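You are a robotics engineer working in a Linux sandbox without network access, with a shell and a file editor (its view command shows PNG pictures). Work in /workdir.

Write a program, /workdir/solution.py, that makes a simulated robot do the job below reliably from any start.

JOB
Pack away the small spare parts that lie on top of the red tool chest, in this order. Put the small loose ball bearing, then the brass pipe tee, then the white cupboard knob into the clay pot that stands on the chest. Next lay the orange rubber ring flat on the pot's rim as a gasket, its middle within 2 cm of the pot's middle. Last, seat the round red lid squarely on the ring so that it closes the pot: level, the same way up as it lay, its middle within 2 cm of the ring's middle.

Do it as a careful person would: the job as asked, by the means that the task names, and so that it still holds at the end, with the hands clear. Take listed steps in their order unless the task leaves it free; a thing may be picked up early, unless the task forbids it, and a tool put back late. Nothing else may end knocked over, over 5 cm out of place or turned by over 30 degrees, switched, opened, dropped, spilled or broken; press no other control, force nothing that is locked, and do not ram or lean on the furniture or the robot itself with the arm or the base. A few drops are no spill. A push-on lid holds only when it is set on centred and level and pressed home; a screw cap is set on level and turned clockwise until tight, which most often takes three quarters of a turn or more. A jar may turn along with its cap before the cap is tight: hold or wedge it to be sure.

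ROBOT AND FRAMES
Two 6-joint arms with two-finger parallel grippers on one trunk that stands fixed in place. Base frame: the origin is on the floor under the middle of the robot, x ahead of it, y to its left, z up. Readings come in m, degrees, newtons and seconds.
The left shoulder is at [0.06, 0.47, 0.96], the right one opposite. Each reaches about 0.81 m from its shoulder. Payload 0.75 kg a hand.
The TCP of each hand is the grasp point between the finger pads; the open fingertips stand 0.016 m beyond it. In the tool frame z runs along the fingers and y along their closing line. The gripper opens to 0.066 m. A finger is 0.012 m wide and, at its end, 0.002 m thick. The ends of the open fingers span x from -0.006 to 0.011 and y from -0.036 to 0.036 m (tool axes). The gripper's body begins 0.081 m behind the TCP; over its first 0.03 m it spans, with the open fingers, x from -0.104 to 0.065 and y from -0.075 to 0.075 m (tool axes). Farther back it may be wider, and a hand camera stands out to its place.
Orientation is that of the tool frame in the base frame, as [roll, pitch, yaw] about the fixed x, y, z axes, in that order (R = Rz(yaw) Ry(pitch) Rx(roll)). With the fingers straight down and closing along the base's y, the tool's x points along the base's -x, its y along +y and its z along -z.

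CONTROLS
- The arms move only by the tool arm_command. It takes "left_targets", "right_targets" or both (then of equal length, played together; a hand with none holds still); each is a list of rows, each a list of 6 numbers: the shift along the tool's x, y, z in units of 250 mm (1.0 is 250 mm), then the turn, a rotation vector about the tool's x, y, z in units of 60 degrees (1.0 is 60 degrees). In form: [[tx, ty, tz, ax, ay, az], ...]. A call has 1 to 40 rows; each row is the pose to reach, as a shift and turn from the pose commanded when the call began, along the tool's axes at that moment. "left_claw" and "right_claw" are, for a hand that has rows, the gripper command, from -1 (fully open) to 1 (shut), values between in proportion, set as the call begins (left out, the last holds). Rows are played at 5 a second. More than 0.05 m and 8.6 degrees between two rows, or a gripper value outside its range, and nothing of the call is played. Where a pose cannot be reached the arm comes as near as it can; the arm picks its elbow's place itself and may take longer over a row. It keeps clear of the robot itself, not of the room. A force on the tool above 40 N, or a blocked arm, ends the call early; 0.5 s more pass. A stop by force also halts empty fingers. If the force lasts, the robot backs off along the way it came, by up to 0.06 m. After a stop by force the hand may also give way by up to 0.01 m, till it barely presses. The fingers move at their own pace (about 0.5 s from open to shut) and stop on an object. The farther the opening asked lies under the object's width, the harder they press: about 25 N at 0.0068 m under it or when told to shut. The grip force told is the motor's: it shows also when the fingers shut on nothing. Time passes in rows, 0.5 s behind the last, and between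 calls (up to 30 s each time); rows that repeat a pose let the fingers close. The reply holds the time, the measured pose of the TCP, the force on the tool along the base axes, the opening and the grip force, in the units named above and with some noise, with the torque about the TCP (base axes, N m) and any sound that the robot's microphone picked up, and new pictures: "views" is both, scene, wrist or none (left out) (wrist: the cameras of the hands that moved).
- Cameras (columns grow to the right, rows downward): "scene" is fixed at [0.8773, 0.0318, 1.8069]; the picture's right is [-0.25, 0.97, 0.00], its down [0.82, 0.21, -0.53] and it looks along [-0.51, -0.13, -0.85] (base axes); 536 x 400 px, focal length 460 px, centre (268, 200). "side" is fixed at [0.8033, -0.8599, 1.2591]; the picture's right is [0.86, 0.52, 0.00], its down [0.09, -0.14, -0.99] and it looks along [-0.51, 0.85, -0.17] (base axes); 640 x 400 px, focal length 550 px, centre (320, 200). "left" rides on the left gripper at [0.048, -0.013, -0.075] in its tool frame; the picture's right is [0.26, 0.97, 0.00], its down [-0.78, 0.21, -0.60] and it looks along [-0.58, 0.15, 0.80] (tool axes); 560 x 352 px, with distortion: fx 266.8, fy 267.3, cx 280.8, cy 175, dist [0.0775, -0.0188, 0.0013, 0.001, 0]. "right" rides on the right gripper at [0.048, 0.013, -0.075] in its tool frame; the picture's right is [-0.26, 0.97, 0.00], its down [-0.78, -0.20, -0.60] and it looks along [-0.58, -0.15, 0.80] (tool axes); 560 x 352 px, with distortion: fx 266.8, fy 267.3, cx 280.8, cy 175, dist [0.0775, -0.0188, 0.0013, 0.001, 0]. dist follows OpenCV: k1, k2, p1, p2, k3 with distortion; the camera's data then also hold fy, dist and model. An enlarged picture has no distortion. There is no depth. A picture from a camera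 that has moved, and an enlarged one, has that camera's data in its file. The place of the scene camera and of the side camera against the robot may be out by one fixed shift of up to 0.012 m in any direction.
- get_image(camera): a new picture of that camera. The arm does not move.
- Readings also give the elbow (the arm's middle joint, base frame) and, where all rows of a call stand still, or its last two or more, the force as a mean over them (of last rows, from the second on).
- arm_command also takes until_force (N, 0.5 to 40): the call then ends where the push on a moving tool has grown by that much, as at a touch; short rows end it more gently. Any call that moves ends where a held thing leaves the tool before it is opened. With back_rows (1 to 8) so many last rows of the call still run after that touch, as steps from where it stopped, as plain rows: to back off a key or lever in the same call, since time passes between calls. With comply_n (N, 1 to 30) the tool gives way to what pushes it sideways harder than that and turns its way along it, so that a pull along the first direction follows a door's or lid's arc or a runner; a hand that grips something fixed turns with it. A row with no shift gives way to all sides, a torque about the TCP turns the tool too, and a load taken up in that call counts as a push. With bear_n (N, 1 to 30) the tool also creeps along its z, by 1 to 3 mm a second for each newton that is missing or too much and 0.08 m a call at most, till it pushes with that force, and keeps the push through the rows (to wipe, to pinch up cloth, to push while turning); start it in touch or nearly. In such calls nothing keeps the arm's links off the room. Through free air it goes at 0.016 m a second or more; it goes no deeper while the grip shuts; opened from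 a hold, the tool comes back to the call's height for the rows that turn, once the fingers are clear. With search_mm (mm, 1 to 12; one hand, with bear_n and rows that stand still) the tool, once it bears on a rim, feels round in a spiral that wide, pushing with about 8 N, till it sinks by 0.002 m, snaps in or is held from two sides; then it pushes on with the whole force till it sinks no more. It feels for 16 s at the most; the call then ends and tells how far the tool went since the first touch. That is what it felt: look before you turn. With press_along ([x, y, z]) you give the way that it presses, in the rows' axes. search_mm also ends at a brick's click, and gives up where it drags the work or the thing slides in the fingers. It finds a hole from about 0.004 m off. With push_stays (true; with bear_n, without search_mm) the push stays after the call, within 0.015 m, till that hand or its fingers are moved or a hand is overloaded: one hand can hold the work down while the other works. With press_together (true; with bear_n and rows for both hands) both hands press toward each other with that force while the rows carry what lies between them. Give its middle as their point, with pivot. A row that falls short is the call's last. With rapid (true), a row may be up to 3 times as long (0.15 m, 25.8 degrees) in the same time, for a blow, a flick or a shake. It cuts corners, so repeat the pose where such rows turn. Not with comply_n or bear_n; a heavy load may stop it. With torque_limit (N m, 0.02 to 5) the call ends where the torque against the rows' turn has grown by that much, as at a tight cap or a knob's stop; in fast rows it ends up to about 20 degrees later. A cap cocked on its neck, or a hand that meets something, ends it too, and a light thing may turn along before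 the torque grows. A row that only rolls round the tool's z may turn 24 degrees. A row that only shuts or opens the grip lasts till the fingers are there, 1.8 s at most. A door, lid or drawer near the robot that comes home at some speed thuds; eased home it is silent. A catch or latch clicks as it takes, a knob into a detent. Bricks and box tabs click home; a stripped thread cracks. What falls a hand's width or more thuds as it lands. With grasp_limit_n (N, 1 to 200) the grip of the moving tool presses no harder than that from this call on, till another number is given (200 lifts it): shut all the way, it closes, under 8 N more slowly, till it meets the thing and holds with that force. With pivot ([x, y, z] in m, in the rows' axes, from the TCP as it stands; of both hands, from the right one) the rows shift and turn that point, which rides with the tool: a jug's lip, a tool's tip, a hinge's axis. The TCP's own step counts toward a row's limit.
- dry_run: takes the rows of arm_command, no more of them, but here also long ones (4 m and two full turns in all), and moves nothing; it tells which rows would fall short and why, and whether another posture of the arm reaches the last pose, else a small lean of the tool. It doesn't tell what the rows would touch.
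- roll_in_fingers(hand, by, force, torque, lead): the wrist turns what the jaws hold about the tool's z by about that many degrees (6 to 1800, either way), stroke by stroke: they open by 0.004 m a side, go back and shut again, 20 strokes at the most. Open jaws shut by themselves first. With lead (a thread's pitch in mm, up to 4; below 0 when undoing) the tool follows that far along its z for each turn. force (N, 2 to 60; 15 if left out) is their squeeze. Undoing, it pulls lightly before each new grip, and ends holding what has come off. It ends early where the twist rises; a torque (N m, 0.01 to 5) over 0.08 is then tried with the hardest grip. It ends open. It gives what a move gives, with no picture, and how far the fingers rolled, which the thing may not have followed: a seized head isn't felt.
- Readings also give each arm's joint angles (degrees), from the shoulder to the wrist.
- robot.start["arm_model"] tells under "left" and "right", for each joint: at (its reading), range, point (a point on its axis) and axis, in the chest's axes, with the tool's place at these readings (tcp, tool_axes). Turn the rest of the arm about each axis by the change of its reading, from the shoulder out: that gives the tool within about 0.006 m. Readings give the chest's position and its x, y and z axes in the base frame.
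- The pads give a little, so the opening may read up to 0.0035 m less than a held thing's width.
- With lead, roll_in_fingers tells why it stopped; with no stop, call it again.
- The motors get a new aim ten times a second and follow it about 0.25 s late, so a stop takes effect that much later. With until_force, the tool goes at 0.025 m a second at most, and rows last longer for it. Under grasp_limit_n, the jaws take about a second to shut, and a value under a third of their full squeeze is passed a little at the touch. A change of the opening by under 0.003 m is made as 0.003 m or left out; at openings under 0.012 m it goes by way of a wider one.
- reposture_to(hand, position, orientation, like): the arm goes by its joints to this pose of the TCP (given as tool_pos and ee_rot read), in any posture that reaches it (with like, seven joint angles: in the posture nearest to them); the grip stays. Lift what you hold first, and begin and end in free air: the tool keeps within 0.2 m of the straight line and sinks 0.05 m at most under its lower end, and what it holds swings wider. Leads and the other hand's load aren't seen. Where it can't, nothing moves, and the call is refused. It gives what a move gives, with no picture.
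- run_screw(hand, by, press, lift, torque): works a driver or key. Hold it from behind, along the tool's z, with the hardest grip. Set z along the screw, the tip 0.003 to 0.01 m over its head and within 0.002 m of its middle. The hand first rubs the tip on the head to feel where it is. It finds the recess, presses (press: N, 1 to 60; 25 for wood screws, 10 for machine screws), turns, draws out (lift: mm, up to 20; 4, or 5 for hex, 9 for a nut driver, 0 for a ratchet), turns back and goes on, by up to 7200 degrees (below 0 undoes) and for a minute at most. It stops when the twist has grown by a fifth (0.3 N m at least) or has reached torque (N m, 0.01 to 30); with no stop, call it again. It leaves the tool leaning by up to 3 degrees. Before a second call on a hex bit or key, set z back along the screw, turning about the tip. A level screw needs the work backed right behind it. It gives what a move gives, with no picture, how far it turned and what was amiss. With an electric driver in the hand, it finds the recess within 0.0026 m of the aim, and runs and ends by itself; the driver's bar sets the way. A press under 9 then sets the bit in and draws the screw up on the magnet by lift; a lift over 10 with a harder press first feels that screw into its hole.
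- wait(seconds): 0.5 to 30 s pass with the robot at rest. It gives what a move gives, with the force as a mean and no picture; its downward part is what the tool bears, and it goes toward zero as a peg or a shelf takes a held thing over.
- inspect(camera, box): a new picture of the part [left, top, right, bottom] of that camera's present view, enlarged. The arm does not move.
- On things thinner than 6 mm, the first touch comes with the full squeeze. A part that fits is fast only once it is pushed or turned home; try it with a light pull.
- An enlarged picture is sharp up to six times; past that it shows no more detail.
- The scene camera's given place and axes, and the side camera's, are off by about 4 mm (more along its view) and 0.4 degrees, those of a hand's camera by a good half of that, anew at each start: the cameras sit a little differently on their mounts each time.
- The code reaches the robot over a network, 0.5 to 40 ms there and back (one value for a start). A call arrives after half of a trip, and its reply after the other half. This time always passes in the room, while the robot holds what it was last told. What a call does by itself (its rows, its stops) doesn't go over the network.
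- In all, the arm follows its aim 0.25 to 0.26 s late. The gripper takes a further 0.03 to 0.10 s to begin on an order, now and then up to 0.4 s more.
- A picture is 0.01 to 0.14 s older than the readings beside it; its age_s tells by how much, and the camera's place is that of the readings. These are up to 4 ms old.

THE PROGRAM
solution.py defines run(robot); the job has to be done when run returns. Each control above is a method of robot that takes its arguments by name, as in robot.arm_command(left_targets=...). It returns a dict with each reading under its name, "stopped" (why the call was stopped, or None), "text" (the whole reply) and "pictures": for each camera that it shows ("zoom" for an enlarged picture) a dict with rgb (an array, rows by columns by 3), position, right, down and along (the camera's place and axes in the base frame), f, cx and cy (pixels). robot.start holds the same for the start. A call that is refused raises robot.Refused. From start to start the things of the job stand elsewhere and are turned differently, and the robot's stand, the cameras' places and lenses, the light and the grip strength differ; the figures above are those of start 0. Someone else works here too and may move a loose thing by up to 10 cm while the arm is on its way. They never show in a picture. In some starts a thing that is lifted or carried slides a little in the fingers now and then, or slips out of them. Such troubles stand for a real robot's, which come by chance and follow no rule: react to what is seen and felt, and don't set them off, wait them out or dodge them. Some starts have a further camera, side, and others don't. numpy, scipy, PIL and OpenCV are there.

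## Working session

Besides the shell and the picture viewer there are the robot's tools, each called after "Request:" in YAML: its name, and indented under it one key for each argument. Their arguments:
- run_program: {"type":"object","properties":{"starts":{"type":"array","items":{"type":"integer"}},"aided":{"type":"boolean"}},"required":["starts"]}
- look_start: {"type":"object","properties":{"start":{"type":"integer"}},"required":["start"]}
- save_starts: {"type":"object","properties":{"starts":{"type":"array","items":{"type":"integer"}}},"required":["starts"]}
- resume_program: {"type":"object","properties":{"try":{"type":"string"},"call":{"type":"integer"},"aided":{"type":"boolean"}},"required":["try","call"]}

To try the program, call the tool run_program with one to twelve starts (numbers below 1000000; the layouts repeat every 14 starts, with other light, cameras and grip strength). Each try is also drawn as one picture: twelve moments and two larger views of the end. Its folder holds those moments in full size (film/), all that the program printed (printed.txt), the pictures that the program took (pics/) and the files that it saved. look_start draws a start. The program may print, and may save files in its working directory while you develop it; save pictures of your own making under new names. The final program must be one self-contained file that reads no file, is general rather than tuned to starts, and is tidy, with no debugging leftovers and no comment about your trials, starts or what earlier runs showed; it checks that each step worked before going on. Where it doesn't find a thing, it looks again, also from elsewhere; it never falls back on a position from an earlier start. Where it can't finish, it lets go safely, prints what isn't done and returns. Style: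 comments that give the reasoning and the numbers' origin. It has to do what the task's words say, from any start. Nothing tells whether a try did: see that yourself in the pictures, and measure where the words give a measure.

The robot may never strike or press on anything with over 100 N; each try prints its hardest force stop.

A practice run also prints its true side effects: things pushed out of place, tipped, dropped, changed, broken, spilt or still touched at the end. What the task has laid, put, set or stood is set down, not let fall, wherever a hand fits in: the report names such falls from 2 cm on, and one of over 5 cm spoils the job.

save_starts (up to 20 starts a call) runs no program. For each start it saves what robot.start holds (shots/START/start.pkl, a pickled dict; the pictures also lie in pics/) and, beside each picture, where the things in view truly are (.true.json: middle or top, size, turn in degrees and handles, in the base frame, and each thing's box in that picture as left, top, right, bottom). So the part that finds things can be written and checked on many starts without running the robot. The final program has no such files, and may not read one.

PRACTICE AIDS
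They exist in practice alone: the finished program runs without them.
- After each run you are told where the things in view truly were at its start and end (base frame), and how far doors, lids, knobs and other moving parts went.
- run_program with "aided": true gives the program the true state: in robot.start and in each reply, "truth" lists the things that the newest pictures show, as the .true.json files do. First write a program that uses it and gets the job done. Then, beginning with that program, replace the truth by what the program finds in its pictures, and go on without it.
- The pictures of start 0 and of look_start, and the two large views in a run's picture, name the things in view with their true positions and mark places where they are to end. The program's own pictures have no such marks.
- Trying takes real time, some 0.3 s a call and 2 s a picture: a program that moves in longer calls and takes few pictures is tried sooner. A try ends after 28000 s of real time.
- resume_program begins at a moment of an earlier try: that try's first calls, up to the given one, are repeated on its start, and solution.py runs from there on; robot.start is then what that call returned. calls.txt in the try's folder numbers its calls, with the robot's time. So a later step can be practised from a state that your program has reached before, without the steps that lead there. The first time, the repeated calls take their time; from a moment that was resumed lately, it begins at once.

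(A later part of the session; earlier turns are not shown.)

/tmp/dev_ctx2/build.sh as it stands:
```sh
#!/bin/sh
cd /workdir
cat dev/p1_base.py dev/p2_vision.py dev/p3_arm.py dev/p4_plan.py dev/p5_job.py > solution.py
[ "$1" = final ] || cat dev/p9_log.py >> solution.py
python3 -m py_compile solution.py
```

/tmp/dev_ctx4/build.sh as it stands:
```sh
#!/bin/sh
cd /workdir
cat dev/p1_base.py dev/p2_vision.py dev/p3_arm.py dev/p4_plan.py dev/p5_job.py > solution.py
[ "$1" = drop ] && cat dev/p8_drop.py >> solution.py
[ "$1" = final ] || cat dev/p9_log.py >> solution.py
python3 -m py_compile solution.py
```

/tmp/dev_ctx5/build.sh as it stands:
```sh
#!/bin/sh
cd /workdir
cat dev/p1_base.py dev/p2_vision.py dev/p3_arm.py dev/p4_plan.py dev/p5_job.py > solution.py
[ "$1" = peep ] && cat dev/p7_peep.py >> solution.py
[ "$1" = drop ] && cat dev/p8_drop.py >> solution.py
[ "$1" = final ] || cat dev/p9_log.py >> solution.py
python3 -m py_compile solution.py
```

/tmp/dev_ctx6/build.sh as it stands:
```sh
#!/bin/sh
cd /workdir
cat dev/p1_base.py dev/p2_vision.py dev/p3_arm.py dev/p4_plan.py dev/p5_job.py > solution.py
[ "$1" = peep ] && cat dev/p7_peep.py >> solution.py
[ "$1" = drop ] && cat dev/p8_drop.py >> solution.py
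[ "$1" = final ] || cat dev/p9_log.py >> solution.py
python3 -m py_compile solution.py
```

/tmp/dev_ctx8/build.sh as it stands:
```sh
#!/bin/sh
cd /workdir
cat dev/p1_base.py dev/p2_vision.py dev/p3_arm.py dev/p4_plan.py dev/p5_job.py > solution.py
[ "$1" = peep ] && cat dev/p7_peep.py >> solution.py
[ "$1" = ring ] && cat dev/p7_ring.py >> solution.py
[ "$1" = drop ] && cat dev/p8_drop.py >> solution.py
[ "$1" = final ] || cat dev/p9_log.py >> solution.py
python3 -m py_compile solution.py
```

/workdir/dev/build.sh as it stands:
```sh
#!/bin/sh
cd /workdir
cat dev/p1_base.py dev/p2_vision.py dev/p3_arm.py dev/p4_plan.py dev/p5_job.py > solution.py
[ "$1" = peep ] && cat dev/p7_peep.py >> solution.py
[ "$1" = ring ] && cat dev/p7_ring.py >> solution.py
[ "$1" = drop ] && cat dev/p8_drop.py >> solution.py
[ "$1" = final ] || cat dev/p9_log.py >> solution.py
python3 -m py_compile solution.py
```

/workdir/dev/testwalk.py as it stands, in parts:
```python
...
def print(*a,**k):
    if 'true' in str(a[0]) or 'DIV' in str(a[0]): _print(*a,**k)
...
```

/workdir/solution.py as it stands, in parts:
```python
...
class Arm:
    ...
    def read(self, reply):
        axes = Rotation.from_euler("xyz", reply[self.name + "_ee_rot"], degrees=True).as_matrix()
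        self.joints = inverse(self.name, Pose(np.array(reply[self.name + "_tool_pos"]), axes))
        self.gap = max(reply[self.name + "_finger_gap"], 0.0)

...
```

Request:
run_program:
  starts: [320,321,324,325]
  aided: true

```text
start 320: the program ran to its end; ended at 211 s after 111 calls; force stops 0; side effects: none; picture: runs/028_start320/film.png
truly, at the start (base frame, m): ball bearing middle [0.311, 0.011, 0.903], turned -130.0 degrees; clay pot middle [0.394, 0.135, 0.934], turned 98.0 degrees; pipe tee middle [0.488, 0.027, 0.907], turned -124.0 degrees; cupboard knob middle [0.381, 0.025, 0.91], turned -160.0 degrees; rubber jar ring middle [0.636, 0.211, 0.899], turned -73.0 degrees; spare jar lid middle [0.5, 0.191, 0.903], turned 10.0 degrees; tool chest spanners drawer middle [0.453, 0.12, 0.817], slid to 0.0 (shut 0.0, open 0.304); bearing block middle [0.469, -0.12, 0.935], turned -98.0 degrees
truly, at the end (base frame, m): ball bearing middle [0.311, 0.011, 0.903], turned -130.0 degrees; clay pot middle [0.394, 0.135, 0.934], turned 98.0 degrees; pipe tee middle [0.488, 0.027, 0.907], turned -124.0 degrees; cupboard knob middle [0.381, 0.025, 0.91], turned -160.0 degrees; rubber jar ring middle [0.392, 0.134, 0.971], turned 71.0 degrees; spare jar lid middle [0.501, 0.193, 0.903], turned 9.0 degrees
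truly, parts that move: tool chest spanners drawer slides from 0 (shut) to 304 (open) mm: 0 at the start, 0 to 0 on the way, 0 at the end; tool chest sockets drawer slides from 0 (shut) to 304 (open) mm: 0 at the start, 0 to 0 on the way, 0 at the end; tool chest drivers drawer slides from 0 (shut) to 304 (open) mm: 0 at the start, 0 to 0 on the way, 0 at the end; tool chest pliers drawer slides from 0 (shut) to 304 (open) mm: 0 at the start, 0 to 0 on the way, 0 at the end; tool chest clamps drawer slides from 0 (shut) to 304 (open) mm: 0 at the start, 0 to 0 on the way, 0 at the end
rubber ring: test drop 59
rubber ring: it lies otherwise than the grip was planned for
rubber ring: test drop 58
walk at call 39: tilt 80 r 45
rubber ring: it lies otherwise than the grip was planned for
rubber ring: test drop 56
rubber ring: test drop 54
The three parts are in the pot, and ring and lid close it.
calls 112 real 472 cpu 36

start 321: the program ran to its end; ended at 301 s after 126 calls; force stops 0; side effects: none; picture: runs/028_start321/film.png
truly, at the start (base frame, m): ball bearing middle [0.458, -0.024, 0.903], turned 13.0 degrees; clay pot middle [0.427, 0.072, 0.934], turned 9.0 degrees; pipe tee middle [0.452, -0.082, 0.907], turned 169.0 degrees; cupboard knob middle [0.344, 0.098, 0.91], turned -123.0 degrees; rubber jar ring middle [0.484, 0.331, 0.899], turned 34.0 degrees; spare jar lid middle [0.332, 0.274, 0.903], turned -15.0 degrees; tool chest spanners drawer middle [0.453, 0.07, 0.817], slid to 0.0 (shut 0.0, open 0.304); bearing block middle [0.39, -0.139, 0.935], turned -98.0 degrees
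truly, at the end (base frame, m): ball bearing middle [0.458, -0.024, 0.903], turned 13.0 degrees; clay pot middle [0.427, 0.073, 0.934], turned 9.0 degrees; pipe tee middle [0.452, -0.082, 0.907], turned 169.0 degrees; cupboard knob middle [0.346, 0.098, 0.91], turned -123.0 degrees; rubber jar ring middle [0.429, 0.073, 0.971], turned -55.0 degrees; spare jar lid middle [0.332, 0.274, 0.903], turned -15.0 degrees
truly, parts that move: tool chest spanners drawer slides from 0 (shut) to 304 (open) mm: 0 at the start, 0 to 0 on the way, 0 at the end; tool chest sockets drawer slides from 0 (shut) to 304 (open) mm: 0 at the start, 0 to 0 on the way, 0 at the end
rubber ring: test drop 60
walk at call 21: tilt 87 r 44
rubber ring: test drop 59
rubber ring: test drop 57
walk at call 78: tilt 79 r 45
rubber ring: it lies otherwise than the grip was planned for
rubber ring: test drop 59
The three parts are in the pot, and ring and lid close it.
calls 127 real 701 cpu 115

start 324: the program ran to its end; ended at 249 s after 125 calls; force stops 0; side effects: none; picture: runs/028_start324/film.png
truly, at the start (base frame, m): ball bearing middle [0.441, -0.097, 0.903], turned -115.0 degrees; clay pot middle [0.499, 0.043, 0.934], turned -176.0 degrees; pipe tee middle [0.491, -0.124, 0.907], turned -87.0 degrees; cupboard knob middle [0.459, -0.04, 0.91], turned 139.0 degrees; rubber jar ring middle [0.414, 0.162, 0.899], turned -1.0 degrees; spare jar lid middle [0.468, 0.271, 0.903], turned 7.0 degrees; bearing block middle [0.45, -0.22, 0.935], turned -98.0 degrees; tool chest spanners drawer middle [0.453, 0.02, 0.817], slid to 0.0 (shut 0.0, open 0.304)
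truly, at the end (base frame, m): ball bearing middle [0.441, -0.097, 0.903], turned -115.0 degrees; clay pot middle [0.47, 0.032, 0.934], turned 177.0 degrees; pipe tee middle [0.491, -0.124, 0.907], turned -87.0 degrees; cupboard knob middle [0.459, -0.04, 0.91], turned 139.0 degrees; rubber jar ring middle [0.47, 0.032, 0.971], turned -68.0 degrees; spare jar lid middle [0.468, 0.271, 0.903], turned 7.0 degrees
truly, parts that move: tool chest spanners drawer slides from 0 (shut) to 304 (open) mm: 0 at the start, 0 to 0 on the way, 0 at the end; tool chest sockets drawer slides from 0 (shut) to 304 (open) mm: 0 at the start, 0 to 0 on the way, 0 at the end; tool chest drivers drawer slides from 0 (shut) to 304 (open) mm: 0 at the start, 0 to 0 on the way, 0 at the end; tool chest pliers drawer slides from 0 (shut) to 304 (open) mm: 0 at the start, 0 to 0 on the way, 0 at the end; tool chest clamps drawer slides from 0 (shut) to 304 (open) mm: 0 at the start, 0 to 0 on the way, 0 at the end
rubber ring: it has slipped out of the fingers
rubber ring: test drop 61
rubber ring: test drop 56
walk at call 49: tilt 88 r 41
rubber ring: test drop 56
walk at call 71: tilt 88 r 40
rubber ring: test drop 57
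rubber ring: no arm could get at it
walk at call 96: tilt 90 r 40
The three parts are in the pot, and ring and lid close it.
calls 126 real 550 cpu 49

start 325: the program ran to its end; ended at 99 s after 62 calls; force stops 0; side effects: none; picture: runs/028_start325/film.png
truly, at the start (base frame, m): ball bearing middle [0.358, -0.133, 0.903], turned 122.0 degrees; clay pot middle [0.495, 0.047, 0.934], turned 49.0 degrees; pipe tee middle [0.475, -0.044, 0.907], turned 140.0 degrees; cupboard knob middle [0.374, 0.018, 0.91], turned -157.0 degrees; rubber jar ring middle [0.534, 0.238, 0.899], turned 6.0 degrees; spare jar lid middle [0.328, 0.256, 0.903], turned 172.0 degrees; bearing block middle [0.463, -0.22, 0.935], turned -98.0 degrees; tool chest spanners drawer middle [0.453, 0.02, 0.817], slid to 0.0 (shut 0.0, open 0.304)
truly, at the end (base frame, m): ball bearing middle [0.358, -0.133, 0.903], turned 122.0 degrees; clay pot middle [0.495, 0.047, 0.934], turned 49.0 degrees; pipe tee middle [0.475, -0.044, 0.907], turned 140.0 degrees; cupboard knob middle [0.374, 0.018, 0.91], turned -157.0 degrees; rubber jar ring middle [0.496, 0.047, 0.971], turned -127.0 degrees; spare jar lid middle [0.328, 0.256, 0.903], turned 172.0 degrees
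truly, parts that move: tool chest spanners drawer slides from 0 (shut) to 304 (open) mm: 0 at the start, 0 to 0 on the way, 0 at the end
rubber ring: test drop 56
walk at call 31: tilt 90 r 60
The three parts are in the pot, and ring and lid close it.
calls 63 real 201 cpu 18
```

```bash
cd /workdir && dev/build.sh final && cp solution.py /tmp/solution_v029.py && wc solution.py && echo "long lines: $(awk 'length>100' solution.py | wc -l)"; grep -n -i -E "truth|pickle|open\(|debug|trial|start [0-9]|TODO|test|earlier|_LOG|import " solution.py; python3 -m pyflakes solution.py 2>&1 | head; python3 - <<'E'
import ast,re
src=open('/workdir/solution.py').read(); t=ast.parse(src)
names=[n.name for n in ast.walk(t) if isinstance(n,(ast.FunctionDef,ast.ClassDef))]
names+=[x.id for n in t.body if isinstance(n,ast.Assign) for g in n.targets for x in ast.walk(g) if isinstance(x,ast.Name)]
print('unused:',[n for n in names if not n.startswith('__') and len(re.findall(r'\b'+n+r'\b',src))<2])
E
tail -22 solution.py
```

```text
 2075 12295 97704 solution.py
long lines: 0
8:from dataclasses import dataclass
9:from itertools import chain, product
11:import cv2
12:import numpy as np
13:from scipy.spatial.transform import Rotation
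184:# Points on the hand for clearance tests. The body's spans are the task's: the fingers' rail,
python3.13: No module named pyflakes
unused: ['run']

    def finish(self):
        """Set down what is still held, and take both hands away from the chest."""
        for arm in self.arms:
            for step in (self.set_aside, self.set_aside, self.let_go):
                if self.held_by(arm):
                    self.attempt("putting down", step, self.held_by(arm))
            any(self.attempt("parking", self.stand_back, arm) for _ in range(3))


def run(robot):
    job = Job(robot)
    try:
        job.work()
    except GiveUp as reason:
        print(f"Stopping: {reason}.")
    finally:
        job.finish()
    if job.to_do():
        print("Not in place:", ", ".join(thing.kind.name for thing in job.to_do()))
    else:
        print("The three parts are in the pot, and ring and lid close it.")
```

Request:
run_program:
  starts: [400,401,402,403,404,405,406,407,408,409,410,411]

```text
start 400: the program ran to its end; ended at 311 s after 154 calls; force stops 1, the hardest at 40 N; side effects: none; picture: runs/029_start400/film.png
truly, at the start (base frame, m): ball bearing middle [0.313, -0.078, 0.903], turned -159.0 degrees; clay pot middle [0.494, -0.033, 0.934], turned 2.0 degrees; pipe tee middle [0.368, -0.026, 0.907], turned -160.0 degrees; cupboard knob middle [0.331, 0.074, 0.91], turned -94.0 degrees; rubber jar ring middle [0.511, 0.176, 0.899], turned 64.0 degrees; spare jar lid middle [0.393, 0.219, 0.903], turned 140.0 degrees; bearing block middle [0.39, -0.212, 0.935], turned -98.0 degrees; tool chest spanners drawer middle [0.453, 0.07, 0.817], slid to 0.0 (shut 0.0, open 0.304); tool chest sockets drawer middle [0.45, 0.07, 0.747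], slid to 0.0 (shut 0.0, open 0.304)
truly, at the end (base frame, m): ball bearing middle [0.494, -0.03, 0.909], turned -178.0 degrees; clay pot middle [0.494, -0.033, 0.934], turned 3.0 degrees; pipe tee middle [0.498, -0.033, 0.923], turned -140.0 degrees; cupboard knob middle [0.502, -0.025, 0.944], turned -107.0 degrees; rubber jar ring middle [0.495, -0.033, 0.971], turned 25.0 degrees; spare jar lid middle [0.495, -0.033, 0.978], turned 106.0 degrees
truly, parts that move: tool chest spanners drawer slides from 0 (shut) to 304 (open) mm: 0 at the start, 0 to 0 on the way, 0 at the end; tool chest sockets drawer slides from 0 (shut) to 304 (open) mm: 0 at the start, 0 to 0 on the way, 0 at the end; tool chest drivers drawer slides from 0 (shut) to 304 (open) mm: 0 at the start, 0 to 0 on the way, 0 at the end; tool chest pliers drawer slides from 0 (shut) to 304 (open) mm: 0 at the start, 0 to 0 on the way, 0 at the end; tool chest clamps drawer slides from 0 (shut) to 304 (open) mm: 0 at the start, 0 to 0 on the way, 0 at the end
The three parts are in the pot, and ring and lid close it.

start 401: the program ran to its end; ended at 236 s after 115 calls; force stops 0; side effects: none; picture: runs/029_start401/film.png
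truly, at the start (base frame, m): ball bearing middle [0.332, -0.051, 0.903], turned 111.0 degrees; clay pot middle [0.462, 0.027, 0.934], turned 163.0 degrees; pipe tee middle [0.498, -0.098, 0.907], turned 153.0 degrees; cupboard knob middle [0.317, 0.012, 0.91], turned 158.0 degrees; rubber jar ring middle [0.48, 0.244, 0.899], turned 158.0 degrees; spare jar lid middle [0.316, 0.197, 0.903], turned -83.0 degrees; bearing block middle [0.39, -0.166, 0.935], turned -98.0 degrees; tool chest spanners drawer middle [0.453, 0.02, 0.817], slid to 0.0 (shut 0.0, open 0.304)
truly, at the end (base frame, m): ball bearing middle [0.461, 0.026, 0.909], turned 131.0 degrees; clay pot middle [0.462, 0.027, 0.934], turned 163.0 degrees; pipe tee middle [0.463, 0.027, 0.923], turned 148.0 degrees; cupboard knob middle [0.471, 0.02, 0.944], turned 153.0 degrees; rubber jar ring middle [0.462, 0.027, 0.971], turned 137.0 degrees; spare jar lid middle [0.463, 0.027, 0.978], turned -110.0 degrees
truly, parts that move: tool chest spanners drawer slides from 0 (shut) to 304 (open) mm: 0 at the start, 0 to 0 on the way, 0 at the end; tool chest sockets drawer slides from 0 (shut) to 304 (open) mm: 0 at the start, 0 to 0 on the way, 0 at the end; tool chest drivers drawer slides from 0 (shut) to 304 (open) mm: 0 at the start, 0 to 0 on the way, 0 at the end; tool chest pliers drawer slides from 0 (shut) to 304 (open) mm: 0 at the start, 0 to 0 on the way, 0 at the end; tool chest clamps drawer slides from 0 (shut) to 304 (open) mm: 0 at the start, 0 to 0 on the way, 0 at the end
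The three parts are in the pot, and ring and lid close it.

start 402: the program ran to its end; ended at 239 s after 118 calls; force stops 0; side effects: none; picture: runs/029_start402/film.png
truly, at the start (base frame, m): ball bearing middle [0.321, -0.086, 0.903], turned 103.0 degrees; clay pot middle [0.503, -0.008, 0.934], turned 4.0 degrees; pipe tee middle [0.485, -0.115, 0.907], turned 51.0 degrees; cupboard knob middle [0.372, -0.014, 0.91], turned 31.0 degrees; rubber jar ring middle [0.663, 0.222, 0.899], turned -147.0 degrees; spare jar lid middle [0.519, 0.258, 0.903], turned 44.0 degrees; bearing block middle [0.472, -0.22, 0.935], turned -98.0 degrees; tool chest spanners drawer middle [0.453, 0.02, 0.817], slid to 0.0 (shut 0.0, open 0.304)
truly, at the end (base frame, m): ball bearing middle [0.507, -0.008, 0.909], turned 90.0 degrees; clay pot middle [0.503, -0.009, 0.934], turned 2.0 degrees; pipe tee middle [0.499, -0.006, 0.923], turned 59.0 degrees; cupboard knob middle [0.51, 0.0, 0.944], turned 51.0 degrees; rubber jar ring middle [0.503, -0.008, 0.971], turned -167.0 degrees; spare jar lid middle [0.503, -0.008, 0.978], turned 26.0 degrees
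truly, parts that move: tool chest spanners drawer slides from 0 (shut) to 304 (open) mm: 0 at the start, 0 to 0 on the way, 0 at the end; tool chest sockets drawer slides from 0 (shut) to 304 (open) mm: 0 at the start, 0 to 0 on the way, 0 at the end; tool chest drivers drawer slides from 0 (shut) to 304 (open) mm: 0 at the start, 0 to 0 on the way, 0 at the end; tool chest pliers drawer slides from 0 (shut) to 304 (open) mm: 0 at the start, 0 to 0 on the way, 0 at the end; tool chest clamps drawer slides from 0 (shut) to 304 (open) mm: 0 at the start, 0 to 0 on the way, 0 at the end
The three parts are in the pot, and ring and lid close it.

start 403: the program ran to its end; ended at 229 s after 112 calls; force stops 0; side effects: none; picture: runs/029_start403/film.png
truly, at the start (base frame, m): ball bearing middle [0.334, 0.008, 0.903], turned -5.0 degrees; clay pot middle [0.433, 0.047, 0.934], turned -92.0 degrees; pipe tee middle [0.464, -0.069, 0.907], turned 37.0 degrees; cupboard knob middle [0.37, -0.059, 0.91], turned 93.0 degrees; rubber jar ring middle [0.601, 0.089, 0.899], turned 76.0 degrees; spare jar lid middle [0.387, 0.255, 0.903], turned 14.0 degrees; bearing block middle [0.448, -0.22, 0.935], turned -98.0 degrees; tool chest spanners drawer middle [0.453, 0.02, 0.817], slid to 0.0 (shut 0.0, open 0.304)
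truly, at the end (base frame, m): ball bearing middle [0.441, 0.053, 0.909], turned 52.0 degrees; clay pot middle [0.432, 0.05, 0.934], turned -83.0 degrees; pipe tee middle [0.432, 0.052, 0.923], turned 82.0 degrees; cupboard knob middle [0.432, 0.052, 0.944], turned 177.0 degrees; rubber jar ring middle [0.436, 0.045, 0.971], turned 71.0 degrees; spare jar lid middle [0.437, 0.046, 0.978], turned -9.0 degrees
truly, parts that move: tool chest spanners drawer slides from 0 (shut) to 304 (open) mm: 0 at the start, 0 to 0 on the way, 0 at the end; tool chest sockets drawer slides from 0 (shut) to 304 (open) mm: 0 at the start, 0 to 0 on the way, 0 at the end; tool chest drivers drawer slides from 0 (shut) to 304 (open) mm: 0 at the start, 0 to 0 on the way, 0 at the end
The three parts are in the pot, and ring and lid close it.

start 404: the program ran to its end; ended at 178 s after 110 calls; force stops 0; side effects: none; picture: runs/029_start404/film.png
truly, at the start (base frame, m): ball bearing middle [0.311, 0.011, 0.903], turned -130.0 degrees; clay pot middle [0.394, 0.135, 0.934], turned 98.0 degrees; pipe tee middle [0.488, 0.027, 0.907], turned -124.0 degrees; cupboard knob middle [0.381, 0.025, 0.91], turned -160.0 degrees; rubber jar ring middle [0.636, 0.211, 0.899], turned -73.0 degrees; spare jar lid middle [0.5, 0.191, 0.903], turned 10.0 degrees; tool chest spanners drawer middle [0.453, 0.12, 0.817], slid to 0.0 (shut 0.0, open 0.304); bearing block middle [0.469, -0.12, 0.935], turned -98.0 degrees; tool chest sockets drawer middle [0.45, 0.12, 0.747], slid to 0.0 (shut 0.0, open 0.304)
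truly, at the end (base frame, m): ball bearing middle [0.395, 0.131, 0.909], turned -117.0 degrees; clay pot middle [0.393, 0.133, 0.934], turned 98.0 degrees; pipe tee middle [0.396, 0.131, 0.923], turned -134.0 degrees; cupboard knob middle [0.401, 0.128, 0.944], turned -161.0 degrees; rubber jar ring middle [0.393, 0.133, 0.971], turned -98.0 degrees; spare jar lid middle [0.394, 0.132, 0.978], turned 1.0 degrees
truly, parts that move: tool chest spanners drawer slides from 0 (shut) to 304 (open) mm: 0 at the start, 0 to 0 on the way, 0 at the end; tool chest sockets drawer slides from 0 (shut) to 304 (open) mm: 0 at the start, 0 to 0 on the way, 0 at the end; tool chest drivers drawer slides from 0 (shut) to 304 (open) mm: 0 at the start, 0 to 0 on the way, 0 at the end; tool chest pliers drawer slides from 0 (shut) to 304 (open) mm: 0 at the start, 0 to 0 on the way, 0 at the end; tool chest clamps drawer slides from 0 (shut) to 304 (open) mm: 0 at the start, 0 to 0 on the way, 0 at the end
The three parts are in the pot, and ring and lid close it.

start 405: the program ran to its end; ended at 239 s after 118 calls; force stops 0; side effects: none; picture: runs/029_start405/film.png
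truly, at the start (base frame, m): ball bearing middle [0.458, -0.024, 0.903], turned 13.0 degrees; clay pot middle [0.427, 0.072, 0.934], turned 9.0 degrees; pipe tee middle [0.452, -0.082, 0.907], turned 169.0 degrees; cupboard knob middle [0.344, 0.098, 0.91], turned -123.0 degrees; rubber jar ring middle [0.484, 0.331, 0.899], turned 34.0 degrees; spare jar lid middle [0.332, 0.274, 0.903], turned -15.0 degrees; tool chest spanners drawer middle [0.453, 0.07, 0.817], slid to 0.0 (shut 0.0, open 0.304); bearing block middle [0.39, -0.139, 0.935], turned -98.0 degrees
truly, at the end (base frame, m): ball bearing middle [0.422, 0.081, 0.917], turned 114.0 degrees; clay pot middle [0.429, 0.074, 0.934], turned 11.0 degrees; pipe tee middle [0.432, 0.07, 0.921], turned -137.0 degrees; cupboard knob middle [0.436, 0.066, 0.95], turned -145.0 degrees; rubber jar ring middle [0.429, 0.075, 0.971], turned -34.0 degrees; spare jar lid middle [0.43, 0.074, 0.978], turned -75.0 degrees
truly, parts that move: tool chest spanners drawer slides from 0 (shut) to 304 (open) mm: 0 at the start, 0 to 0 on the way, 0 at the end; tool chest sockets drawer slides from 0 (shut) to 304 (open) mm: 0 at the start, 0 to 0 on the way, 0 at the end; tool chest drivers drawer slides from 0 (shut) to 304 (open) mm: 0 at the start, 0 to 0 on the way, 0 at the end; tool chest pliers drawer slides from 0 (shut) to 304 (open) mm: 0 at the start, 0 to 0 on the way, 0 at the end
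The three parts are in the pot, and ring and lid close it.

start 406: the program ran to its end; ended at 276 s after 138 calls; force stops 0; side effects: none; picture: runs/029_start406/film.png
truly, at the start (base frame, m): ball bearing middle [0.389, -0.045, 0.903], turned 64.0 degrees; clay pot middle [0.487, 0.092, 0.934], turned -60.0 degrees; pipe tee middle [0.454, -0.007, 0.907], turned -172.0 degrees; cupboard knob middle [0.314, 0.015, 0.91], turned 145.0 degrees; rubber jar ring middle [0.588, 0.208, 0.899], turned 11.0 degrees; spare jar lid middle [0.331, 0.094, 0.903], turned 25.0 degrees; combination spanner middle [0.38, 0.107, 0.814], turned -90.0 degrees; combination spanner middle [0.379, 0.277, 0.814], turned -89.0 degrees; tool chest spanners drawer middle [0.453, 0.07, 0.817], slid to 0.0 (shut 0.0, open 0.304); bearing block middle [0.417, -0.17, 0.935], turned -98.0 degrees; combination spanner middle [0.381, -0.073, 0.814], turned -90.0 degrees; tool chest sockets drawer middle [0.45, 0.07, 0.747], slid to 0.0 (shut 0.0, open 0.304)
truly, at the end (base frame, m): ball bearing middle [0.487, 0.09, 0.909], turned 84.0 degrees; clay pot middle [0.486, 0.092, 0.934], turned -57.0 degrees; pipe tee middle [0.482, 0.094, 0.923], turned 132.0 degrees; cupboard knob middle [0.495, 0.08, 0.944], turned 173.0 degrees; rubber jar ring middle [0.486, 0.091, 0.971], turned -21.0 degrees; spare jar lid middle [0.485, 0.09, 0.978], turned 53.0 degrees
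truly, parts that move: tool chest spanners drawer slides from 0 (shut) to 304 (open) mm: 0 at the start, 0 to 0 on the way, 0 at the end; tool chest sockets drawer slides from 0 (shut) to 304 (open) mm: 0 at the start, 0 to 0 on the way, 0 at the end; tool chest drivers drawer slides from 0 (shut) to 304 (open) mm: 0 at the start, 0 to 0 on the way, 0 at the end; tool chest pliers drawer slides from 0 (shut) to 304 (open) mm: 0 at the start, 0 to 0 on the way, 0 at the end; tool chest clamps drawer slides from 0 (shut) to 304 (open) mm: 0 at the start, 0 to 0 on the way, 0 at the end
pipe tee: it lies otherwise than the grip was planned for
The three parts are in the pot, and ring and lid close it.

start 407: the program ran to its end; ended at 285 s after 148 calls; force stops 0; side effects: none; picture: runs/029_start407/film.png
truly, at the start (base frame, m): ball bearing middle [0.365, -0.046, 0.903], turned 14.0 degrees; clay pot middle [0.535, 0.045, 0.934], turned -26.0 degrees; pipe tee middle [0.541, -0.047, 0.907], turned -142.0 degrees; cupboard knob middle [0.369, 0.006, 0.91], turned -5.0 degrees; rubber jar ring middle [0.628, 0.202, 0.899], turned -37.0 degrees; spare jar lid middle [0.383, 0.162, 0.903], turned -146.0 degrees; bearing block middle [0.538, -0.22, 0.935], turned -98.0 degrees; tool chest spanners drawer middle [0.503, 0.02, 0.817], slid to 0.0 (shut 0.0, open 0.304)
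truly, at the end (base frame, m): ball bearing middle [0.53, 0.038, 0.909], turned 93.0 degrees; clay pot middle [0.537, 0.044, 0.934], turned -25.0 degrees; pipe tee middle [0.538, 0.044, 0.923], turned -146.0 degrees; cupboard knob middle [0.544, 0.035, 0.944], turned 5.0 degrees; rubber jar ring middle [0.537, 0.043, 0.971], turned -40.0 degrees; spare jar lid middle [0.537, 0.044, 0.978], turned -130.0 degrees
truly, parts that move: tool chest spanners drawer slides from 0 (shut) to 304 (open) mm: 0 at the start, 0 to 0 on the way, 0 at the end; tool chest sockets drawer slides from 0 (shut) to 304 (open) mm: 0 at the start, 0 to 0 on the way, 0 at the end; tool chest drivers drawer slides from 0 (shut) to 304 (open) mm: 0 at the start, 0 to 0 on the way, 0 at the end; tool chest pliers drawer slides from 0 (shut) to 304 (open) mm: 0 at the start, 0 to 0 on the way, 0 at the end; tool chest clamps drawer slides from 0 (shut) to 304 (open) mm: 0 at the start, 0 to 0 on the way, 0 at the end
red lid: it lies otherwise than the grip was planned for
The three parts are in the pot, and ring and lid close it.

start 408: the program ran to its end; ended at 269 s after 133 calls; force stops 0; side effects: none; picture: runs/029_start408/film.png
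truly, at the start (base frame, m): ball bearing middle [0.441, -0.097, 0.903], turned -115.0 degrees; clay pot middle [0.499, 0.043, 0.934], turned -176.0 degrees; pipe tee middle [0.491, -0.124, 0.907], turned -87.0 degrees; cupboard knob middle [0.459, -0.04, 0.91], turned 139.0 degrees; rubber jar ring middle [0.414, 0.162, 0.899], turned -1.0 degrees; spare jar lid middle [0.468, 0.271, 0.903], turned 7.0 degrees; bearing block middle [0.45, -0.22, 0.935], turned -98.0 degrees; tool chest spanners drawer middle [0.453, 0.02, 0.817], slid to 0.0 (shut 0.0, open 0.304)
truly, at the end (base frame, m): ball bearing middle [0.501, 0.037, 0.909], turned -86.0 degrees; clay pot middle [0.499, 0.043, 0.934], turned -176.0 degrees; pipe tee middle [0.486, 0.047, 0.929], turned -111.0 degrees; cupboard knob middle [0.513, 0.043, 0.929], turned 95.0 degrees; rubber jar ring middle [0.499, 0.042, 0.971], turned -7.0 degrees; spare jar lid middle [0.499, 0.043, 0.978], turned 0.0 degrees
truly, parts that move: tool chest spanners drawer slides from 0 (shut) to 304 (open) mm: 0 at the start, 0 to 0 on the way, 0 at the end; tool chest sockets drawer slides from 0 (shut) to 304 (open) mm: 0 at the start, 0 to 0 on the way, 0 at the end; tool chest drivers drawer slides from 0 (shut) to 304 (open) mm: 0 at the start, 0 to 0 on the way, 0 at the end; tool chest pliers drawer slides from 0 (shut) to 304 (open) mm: 0 at the start, 0 to 0 on the way, 0 at the end
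The three parts are in the pot, and ring and lid close it.

start 409: the program ran to its end; ended at 276 s after 137 calls; force stops 0; side effects: none; picture: runs/029_start409/film.png
truly, at the start (base frame, m): ball bearing middle [0.358, -0.133, 0.903], turned 122.0 degrees; clay pot middle [0.495, 0.047, 0.934], turned 49.0 degrees; pipe tee middle [0.475, -0.044, 0.907], turned 140.0 degrees; cupboard knob middle [0.374, 0.018, 0.91], turned -157.0 degrees; rubber jar ring middle [0.534, 0.238, 0.899], turned 6.0 degrees; spare jar lid middle [0.328, 0.256, 0.903], turned 172.0 degrees; bearing block middle [0.463, -0.22, 0.935], turned -98.0 degrees; tool chest spanners drawer middle [0.453, 0.02, 0.817], slid to 0.0 (shut 0.0, open 0.304)
truly, at the end (base frame, m): ball bearing middle [0.491, 0.053, 0.909], turned 163.0 degrees; clay pot middle [0.495, 0.047, 0.934], turned 49.0 degrees; pipe tee middle [0.494, 0.037, 0.923], turned 129.0 degrees; cupboard knob middle [0.503, 0.037, 0.943], turned -137.0 degrees; rubber jar ring middle [0.495, 0.047, 0.971], turned -16.0 degrees; spare jar lid middle [0.495, 0.047, 0.978], turned 171.0 degrees
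truly, parts that move: tool chest spanners drawer slides from 0 (shut) to 304 (open) mm: 0 at the start, 0 to 0 on the way, 0 at the end; tool chest sockets drawer slides from 0 (shut) to 304 (open) mm: 0 at the start, 0 to 0 on the way, 0 at the end; tool chest drivers drawer slides from 0 (shut) to 304 (open) mm: 0 at the start, 0 to 0 on the way, 0 at the end
The three parts are in the pot, and ring and lid close it.

start 410: the program ran to its end; ended at 213 s after 114 calls; force stops 0; side effects: none; picture: runs/029_start410/film.png
truly, at the start (base frame, m): ball bearing middle [0.319, -0.038, 0.903], turned 69.0 degrees; clay pot middle [0.504, 0.082, 0.934], turned 92.0 degrees; pipe tee middle [0.472, -0.01, 0.907], turned 96.0 degrees; cupboard knob middle [0.383, -0.033, 0.91], turned 54.0 degrees; rubber jar ring middle [0.639, 0.214, 0.899], turned 55.0 degrees; spare jar lid middle [0.464, 0.366, 0.903], turned 167.0 degrees; tool chest spanners drawer middle [0.453, 0.12, 0.817], slid to 0.0 (shut 0.0, open 0.304)
truly, at the end (base frame, m): ball bearing middle [0.506, 0.078, 0.909], turned 92.0 degrees; clay pot middle [0.503, 0.081, 0.934], turned 92.0 degrees; pipe tee middle [0.505, 0.084, 0.923], turned 2.0 degrees; cupboard knob middle [0.51, 0.074, 0.944], turned 70.0 degrees; rubber jar ring middle [0.503, 0.08, 0.971], turned 46.0 degrees; spare jar lid middle [0.503, 0.081, 0.978], turned 148.0 degrees
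truly, parts that move: tool chest spanners drawer slides from 0 (shut) to 304 (open) mm: 0 at the start, 0 to 0 on the way, 0 at the end; tool chest sockets drawer slides from 0 (shut) to 304 (open) mm: 0 at the start, 0 to 0 on the way, 0 at the end; tool chest drivers drawer slides from 0 (shut) to 304 (open) mm: 0 at the start, 0 to 0 on the way, 0 at the end; tool chest pliers drawer slides from 0 (shut) to 304 (open) mm: 0 at the start, 0 to 0 on the way, 0 at the end
The three parts are in the pot, and ring and lid close it.

start 411: the program ran to its end; ended at 845 s after 306 calls; force stops 0; side effects: none; picture: runs/029_start411/film.png
truly, at the start (base frame, m): ball bearing middle [0.334, -0.124, 0.903], turned 2.0 degrees; clay pot middle [0.483, 0.048, 0.934], turned 61.0 degrees; pipe tee middle [0.446, -0.069, 0.907], turned -36.0 degrees; cupboard knob middle [0.384, 0.046, 0.91], turned -116.0 degrees; rubber jar ring middle [0.502, 0.192, 0.899], turned -123.0 degrees; spare jar lid middle [0.383, 0.193, 0.903], turned 50.0 degrees; bearing block middle [0.355, -0.22, 0.935], turned -98.0 degrees; tool chest spanners drawer middle [0.453, 0.02, 0.817], slid to 0.0 (shut 0.0, open 0.304)
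truly, at the end (base frame, m): ball bearing middle [0.489, 0.043, 0.909], turned 27.0 degrees; clay pot middle [0.483, 0.048, 0.934], turned 61.0 degrees; pipe tee middle [0.486, 0.046, 0.923], turned -51.0 degrees; cupboard knob middle [0.384, 0.046, 0.91], turned -116.0 degrees; rubber jar ring middle [0.502, 0.192, 0.899], turned -123.0 degrees; spare jar lid middle [0.383, 0.193, 0.903], turned 50.0 degrees
truly, parts that move: tool chest spanners drawer slides from 0 (shut) to 304 (open) mm: 0 at the start, 0 to 0 on the way, 0 at the end; tool chest sockets drawer slides from 0 (shut) to 304 (open) mm: 0 at the start, 0 to 0 on the way, 0 at the end; tool chest drivers drawer slides from 0 (shut) to 304 (open) mm: 0 at the start, 0 to 0 on the way, 0 at the end; tool chest pliers drawer slides from 0 (shut) to 304 (open) mm: 0 at the start, 0 to 0 on the way, 0 at the end; tool chest clamps drawer slides from 0 (shut) to 304 (open) mm: 0 at the start, 0 to 0 on the way, 0 at the end
pipe tee: it is not seen where it was
pipe tee: it is not seen where it was
pipe tee: it is not seen where it was
pipe tee: the fingers missed it
pipe tee: the fingers missed it
pipe tee: the fingers missed it
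pipe tee: the fingers missed it
pipe tee: the fingers missed it
pipe tee: the fingers missed it
pipe tee: the fingers missed it
pipe tee: the fingers missed it
pipe tee: the fingers missed it
pipe tee: the fingers missed it
pipe tee: the fingers missed it
Stopping: the pipe tee could not be put in its place.
Not in place: pipe tee, cupboard knob, rubber ring, red lid
```

View /workdir/runs/029_start411/film.png

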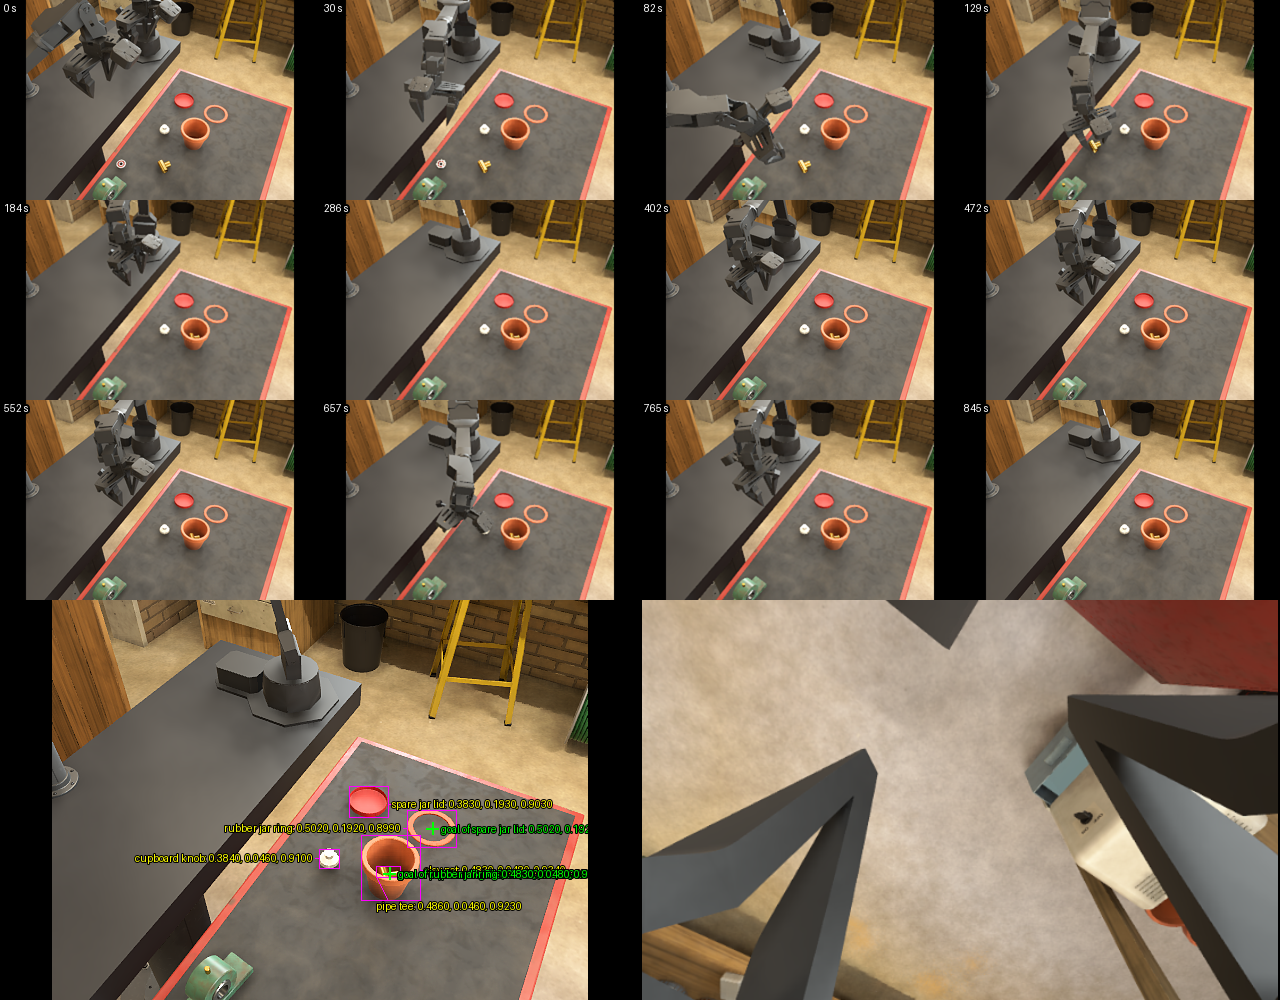

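```bash
cd /workdir && ls runs/029_start411 && ls runs/029_start411/pics | head -100 | tr '\n' ' ' && sed -n 30,85p runs/029_start411/calls.txt | tr '\n' '|'; cat dev/mont.py
```

```text
calls.txt
film
film.png
pics
printed.txt
solution.py
000_left.json 000_left.png 000_right.json 000_right.png 000_scene.json 000_scene.png 000_side.json 000_side.png 001_left.json 001_left.png 003_right.json 003_right.png 005_scene.json 005_scene.png 006_scene.json 006_scene.png 007_zoom.json 007_zoom.png 008_zoom.json 008_zoom.png 009_zoom.json 009_zoom.png 010_zoom.json 010_zoom.png 012_scene.json 012_scene.png 013_zoom.json 013_zoom.png 014_zoom.json 014_zoom.png 015_zoom.json 015_zoom.png 016_zoom.json 016_zoom.png 017_zoom.json 017_zoom.png 018_scene.json 018_scene.png 019_left.json 019_left.png 021_left.json 021_left.png 022_left.json 022_left.png 028_left.json 028_left.png 030_left.json 030_left.png 031_left.json 031_left.png 033_left.json 033_left.png 040_left.json 040_left.png 042_zoom.json 042_zoom.png 043_scene.json 043_scene.png 047_right.json 047_right.png 049_right.json 049_right.png 050_right.json 050_right.png 056_right.json 056_right.png 058_right.json 058_right.png 059_right.json 059_right.png 062_right.json 062_right.png 067_right.json 067_right.png 068_scene.json 068_scene.png 071_left.json 071_left.png 073_left.json 073_left.png 074_left.json 074_left.png 080_left.json 080_left.png 081_left.json 081_left.png 083_left.json 083_left.png 084_left.json 084_left.png 091_left.json 091_left.png 093_zoom.json 093_zoom.png 094_scene.json 094_scene.png 095_scene.json 095_scene.png 098_left.json 098_left.png 30 54.8 s arm_command|31 56.3 s arm_command|32 64.0 s arm_command|33 64.2 s inspect|34 65.7 s get_image|35 74.5 s arm_command|36 75.8 s arm_command|37 81.9 s arm_command|38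 84.1 s arm_command|39 86.0 s arm_command|40 87.8 s arm_command|41 89.1 s arm_command|42 90.6 s arm_command|43 91.9 s arm_command|44 93.2 s arm_command|45 95.7 s arm_command|46 97.6 s arm_command|47 98.9 s arm_command|48 100.2 s arm_command|49 101.9 s arm_command|50 103.2 s arm_command|51 105.3 s arm_command|52 106.9 s arm_command|53 107.0 s get_image|54 113.6 s arm_command|55 121.9 s arm_command|56 123.8 s arm_command|57 125.6 s arm_command|58 127.2 s arm_command|59 128.5 s arm_command|60 130.0 s arm_command|61 131.3 s arm_command|62 132.4 s arm_command|63 135.9 s arm_command|64 137.5 s arm_command|65 139.1 s arm_command|66 140.5 s arm_command|67 142.1 s arm_command|68 143.6 s arm_command|69 144.9 s arm_command|70 146.4 s arm_command|71 154.1 s arm_command|72 154.2 s inspect|73 156.3 s get_image|74 156.4 s get_image|75 165.1 s arm_command|76 167.2 s arm_command|77 168.9 s inspect|78 172.3 s get_image|79 172.5 s inspect|80 176.1 s inspect|81 179.7 s inspect|82 184.0 s inspect|83 194.0 s arm_command|84 194.0 s get_image|85 194.2 s inspect|import sys,glob,cv2,numpy as np
def mont(ims,cols,out,scale=1.0,labels=None):
    h=max(i.shape[0] for i in ims);w=max(i.shape[1] for i in ims)
    g=[]
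    for k,i in enumerate(ims):
        c=np.zeros((h,w,3),np.uint8);c[:i.shape[0],:i.shape[1]]=i
        if scale!=1: c=cv2.resize(c,None,fx=scale,fy=scale,interpolation=cv2.INTER_AREA)
        if labels: cv2.putText(c,str(labels[k]),(3,14),0,0.5,(0,255,255),1)
        g.append(c)
    while len(g)%cols: g.append(g[0]*0)
    cv2.imwrite(out,np.vstack([np.hstack(g[k:k+cols]) for k in range(0,len(g),cols)]))
if __name__=='__main__':
    fs=sys.argv[4:]
    mont([cv2.imread(f) for f in fs],int(sys.argv[2]),sys.argv[1],float(sys.argv[3]),[f.split('/')[-1][:-4] for f in fs])
```

```bash
cd /workdir/runs/029_start411/pics && python3 ../../../dev/mont.py /tmp/a.png 4 0.7 $(ls *.png | awk -F_ '$1>=84 && $1<=135' | head -20) && ls *.png | awk -F_ '$1>=84 && $1<=175' | tr '\n' ' '
```

```text
084_left.png 091_left.png 093_zoom.png 094_scene.png 095_scene.png 098_left.png 099_zoom.png 100_scene.png 101_zoom.png 102_zoom.png 103_zoom.png 104_zoom.png 108_scene.png 109_zoom.png 110_zoom.png 111_zoom.png 112_zoom.png 114_zoom.png 115_zoom.png 116_zoom.png 117_zoom.png 118_zoom.png 120_zoom.png 121_zoom.png 122_left.png 124_left.png 125_left.png 126_left.png 128_left.png 129_left.png 130_left.png 133_right.png 136_left.png 138_right.png 140_right.png 144_left.png 148_right.png 149_scene.png 150_zoom.png 151_zoom.png 152_zoom.png 153_zoom.png 157_scene.png 158_zoom.png 159_zoom.png 160_zoom.png 161_zoom.png 162_zoom.png 163_zoom.png 164_left.png 166_zoom.png 167_scene.png 168_zoom.png 169_zoom.png 170_zoom.png 171_zoom.png 174_left.png 175_zoom.png 
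```

View /tmp/a.png

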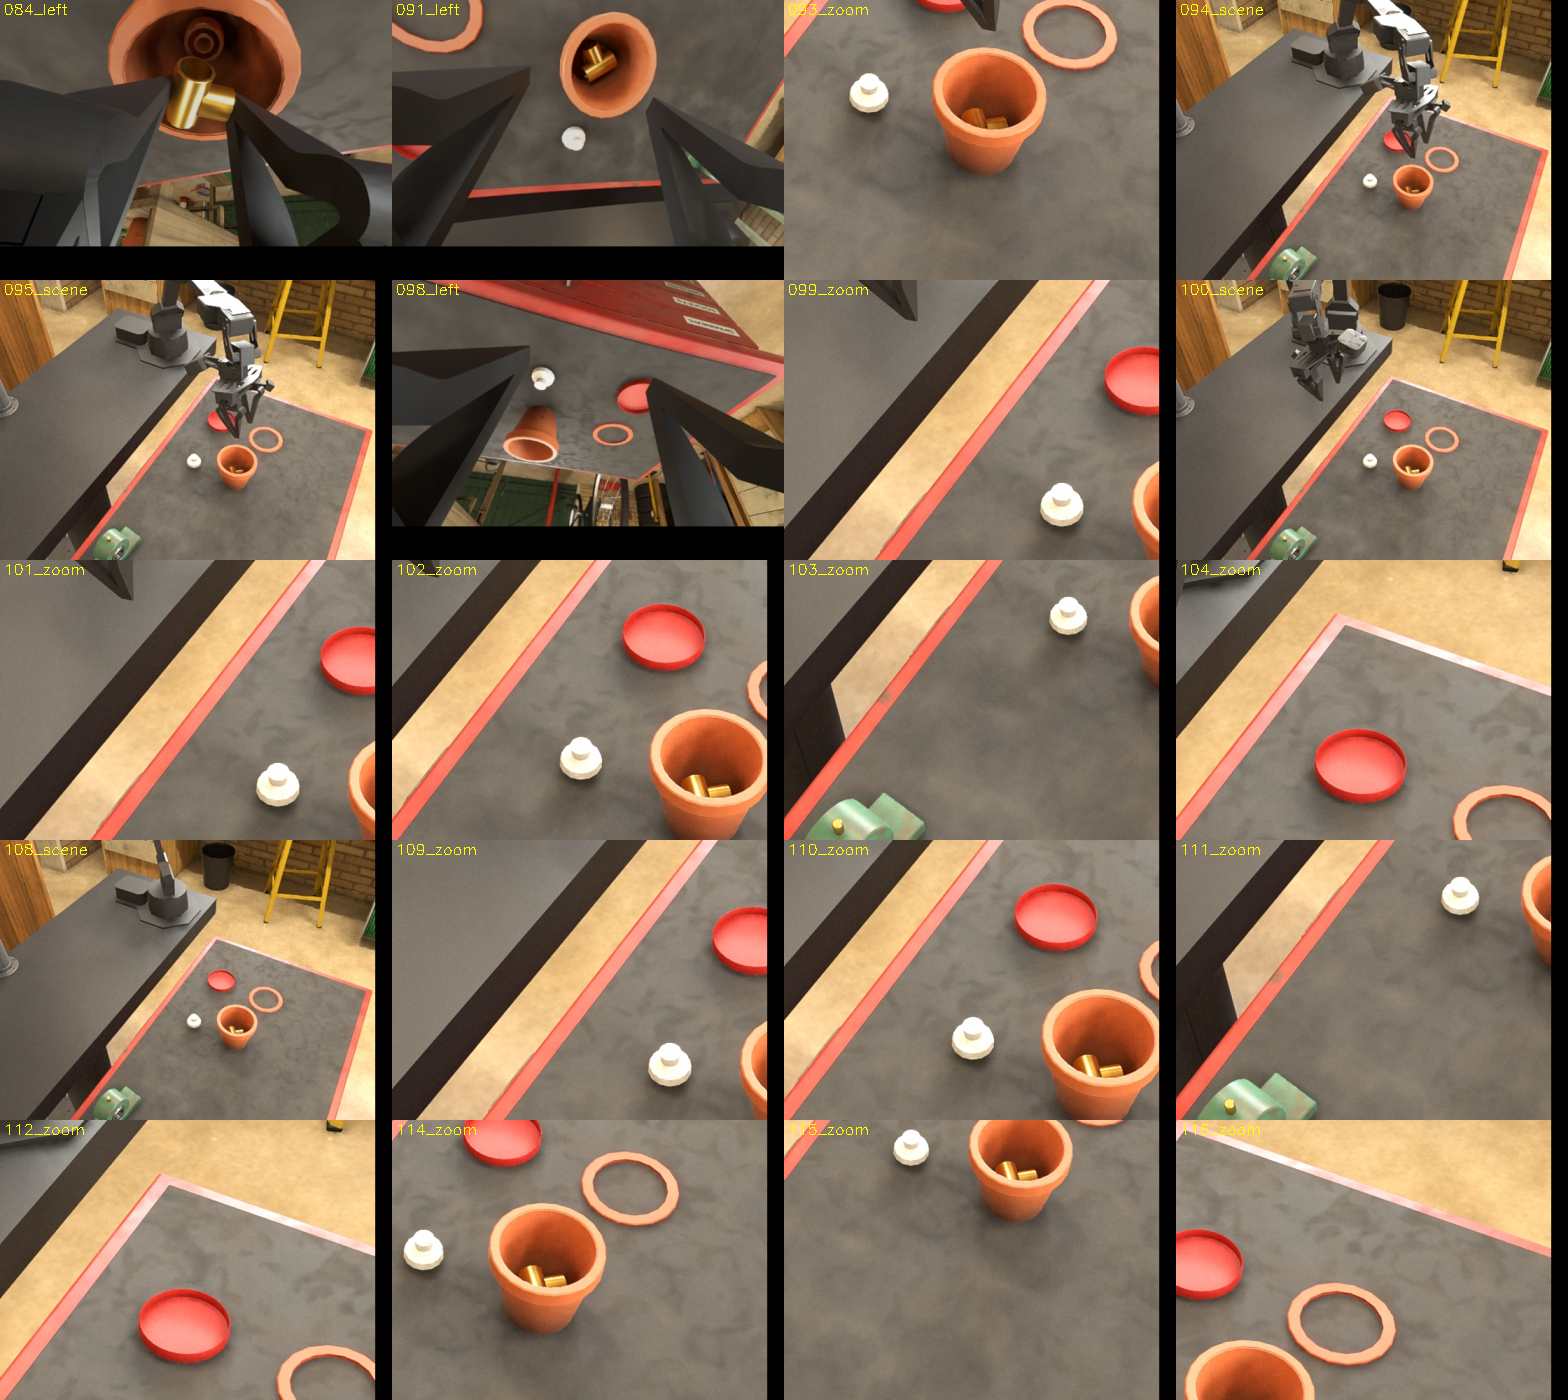

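```bash
cd /workdir && dev/build.sh log && echo "ATTEMPTS = 6" >> solution.py && tail -3 solution.py
```

```text
    finally:
        _pk.dump(_LOG, open('log.pkl', 'wb')); print('calls', len(_LOG), 'real', round(_time.time() - t0), 'cpu', round(_time.process_time()))
ATTEMPTS = 6
```

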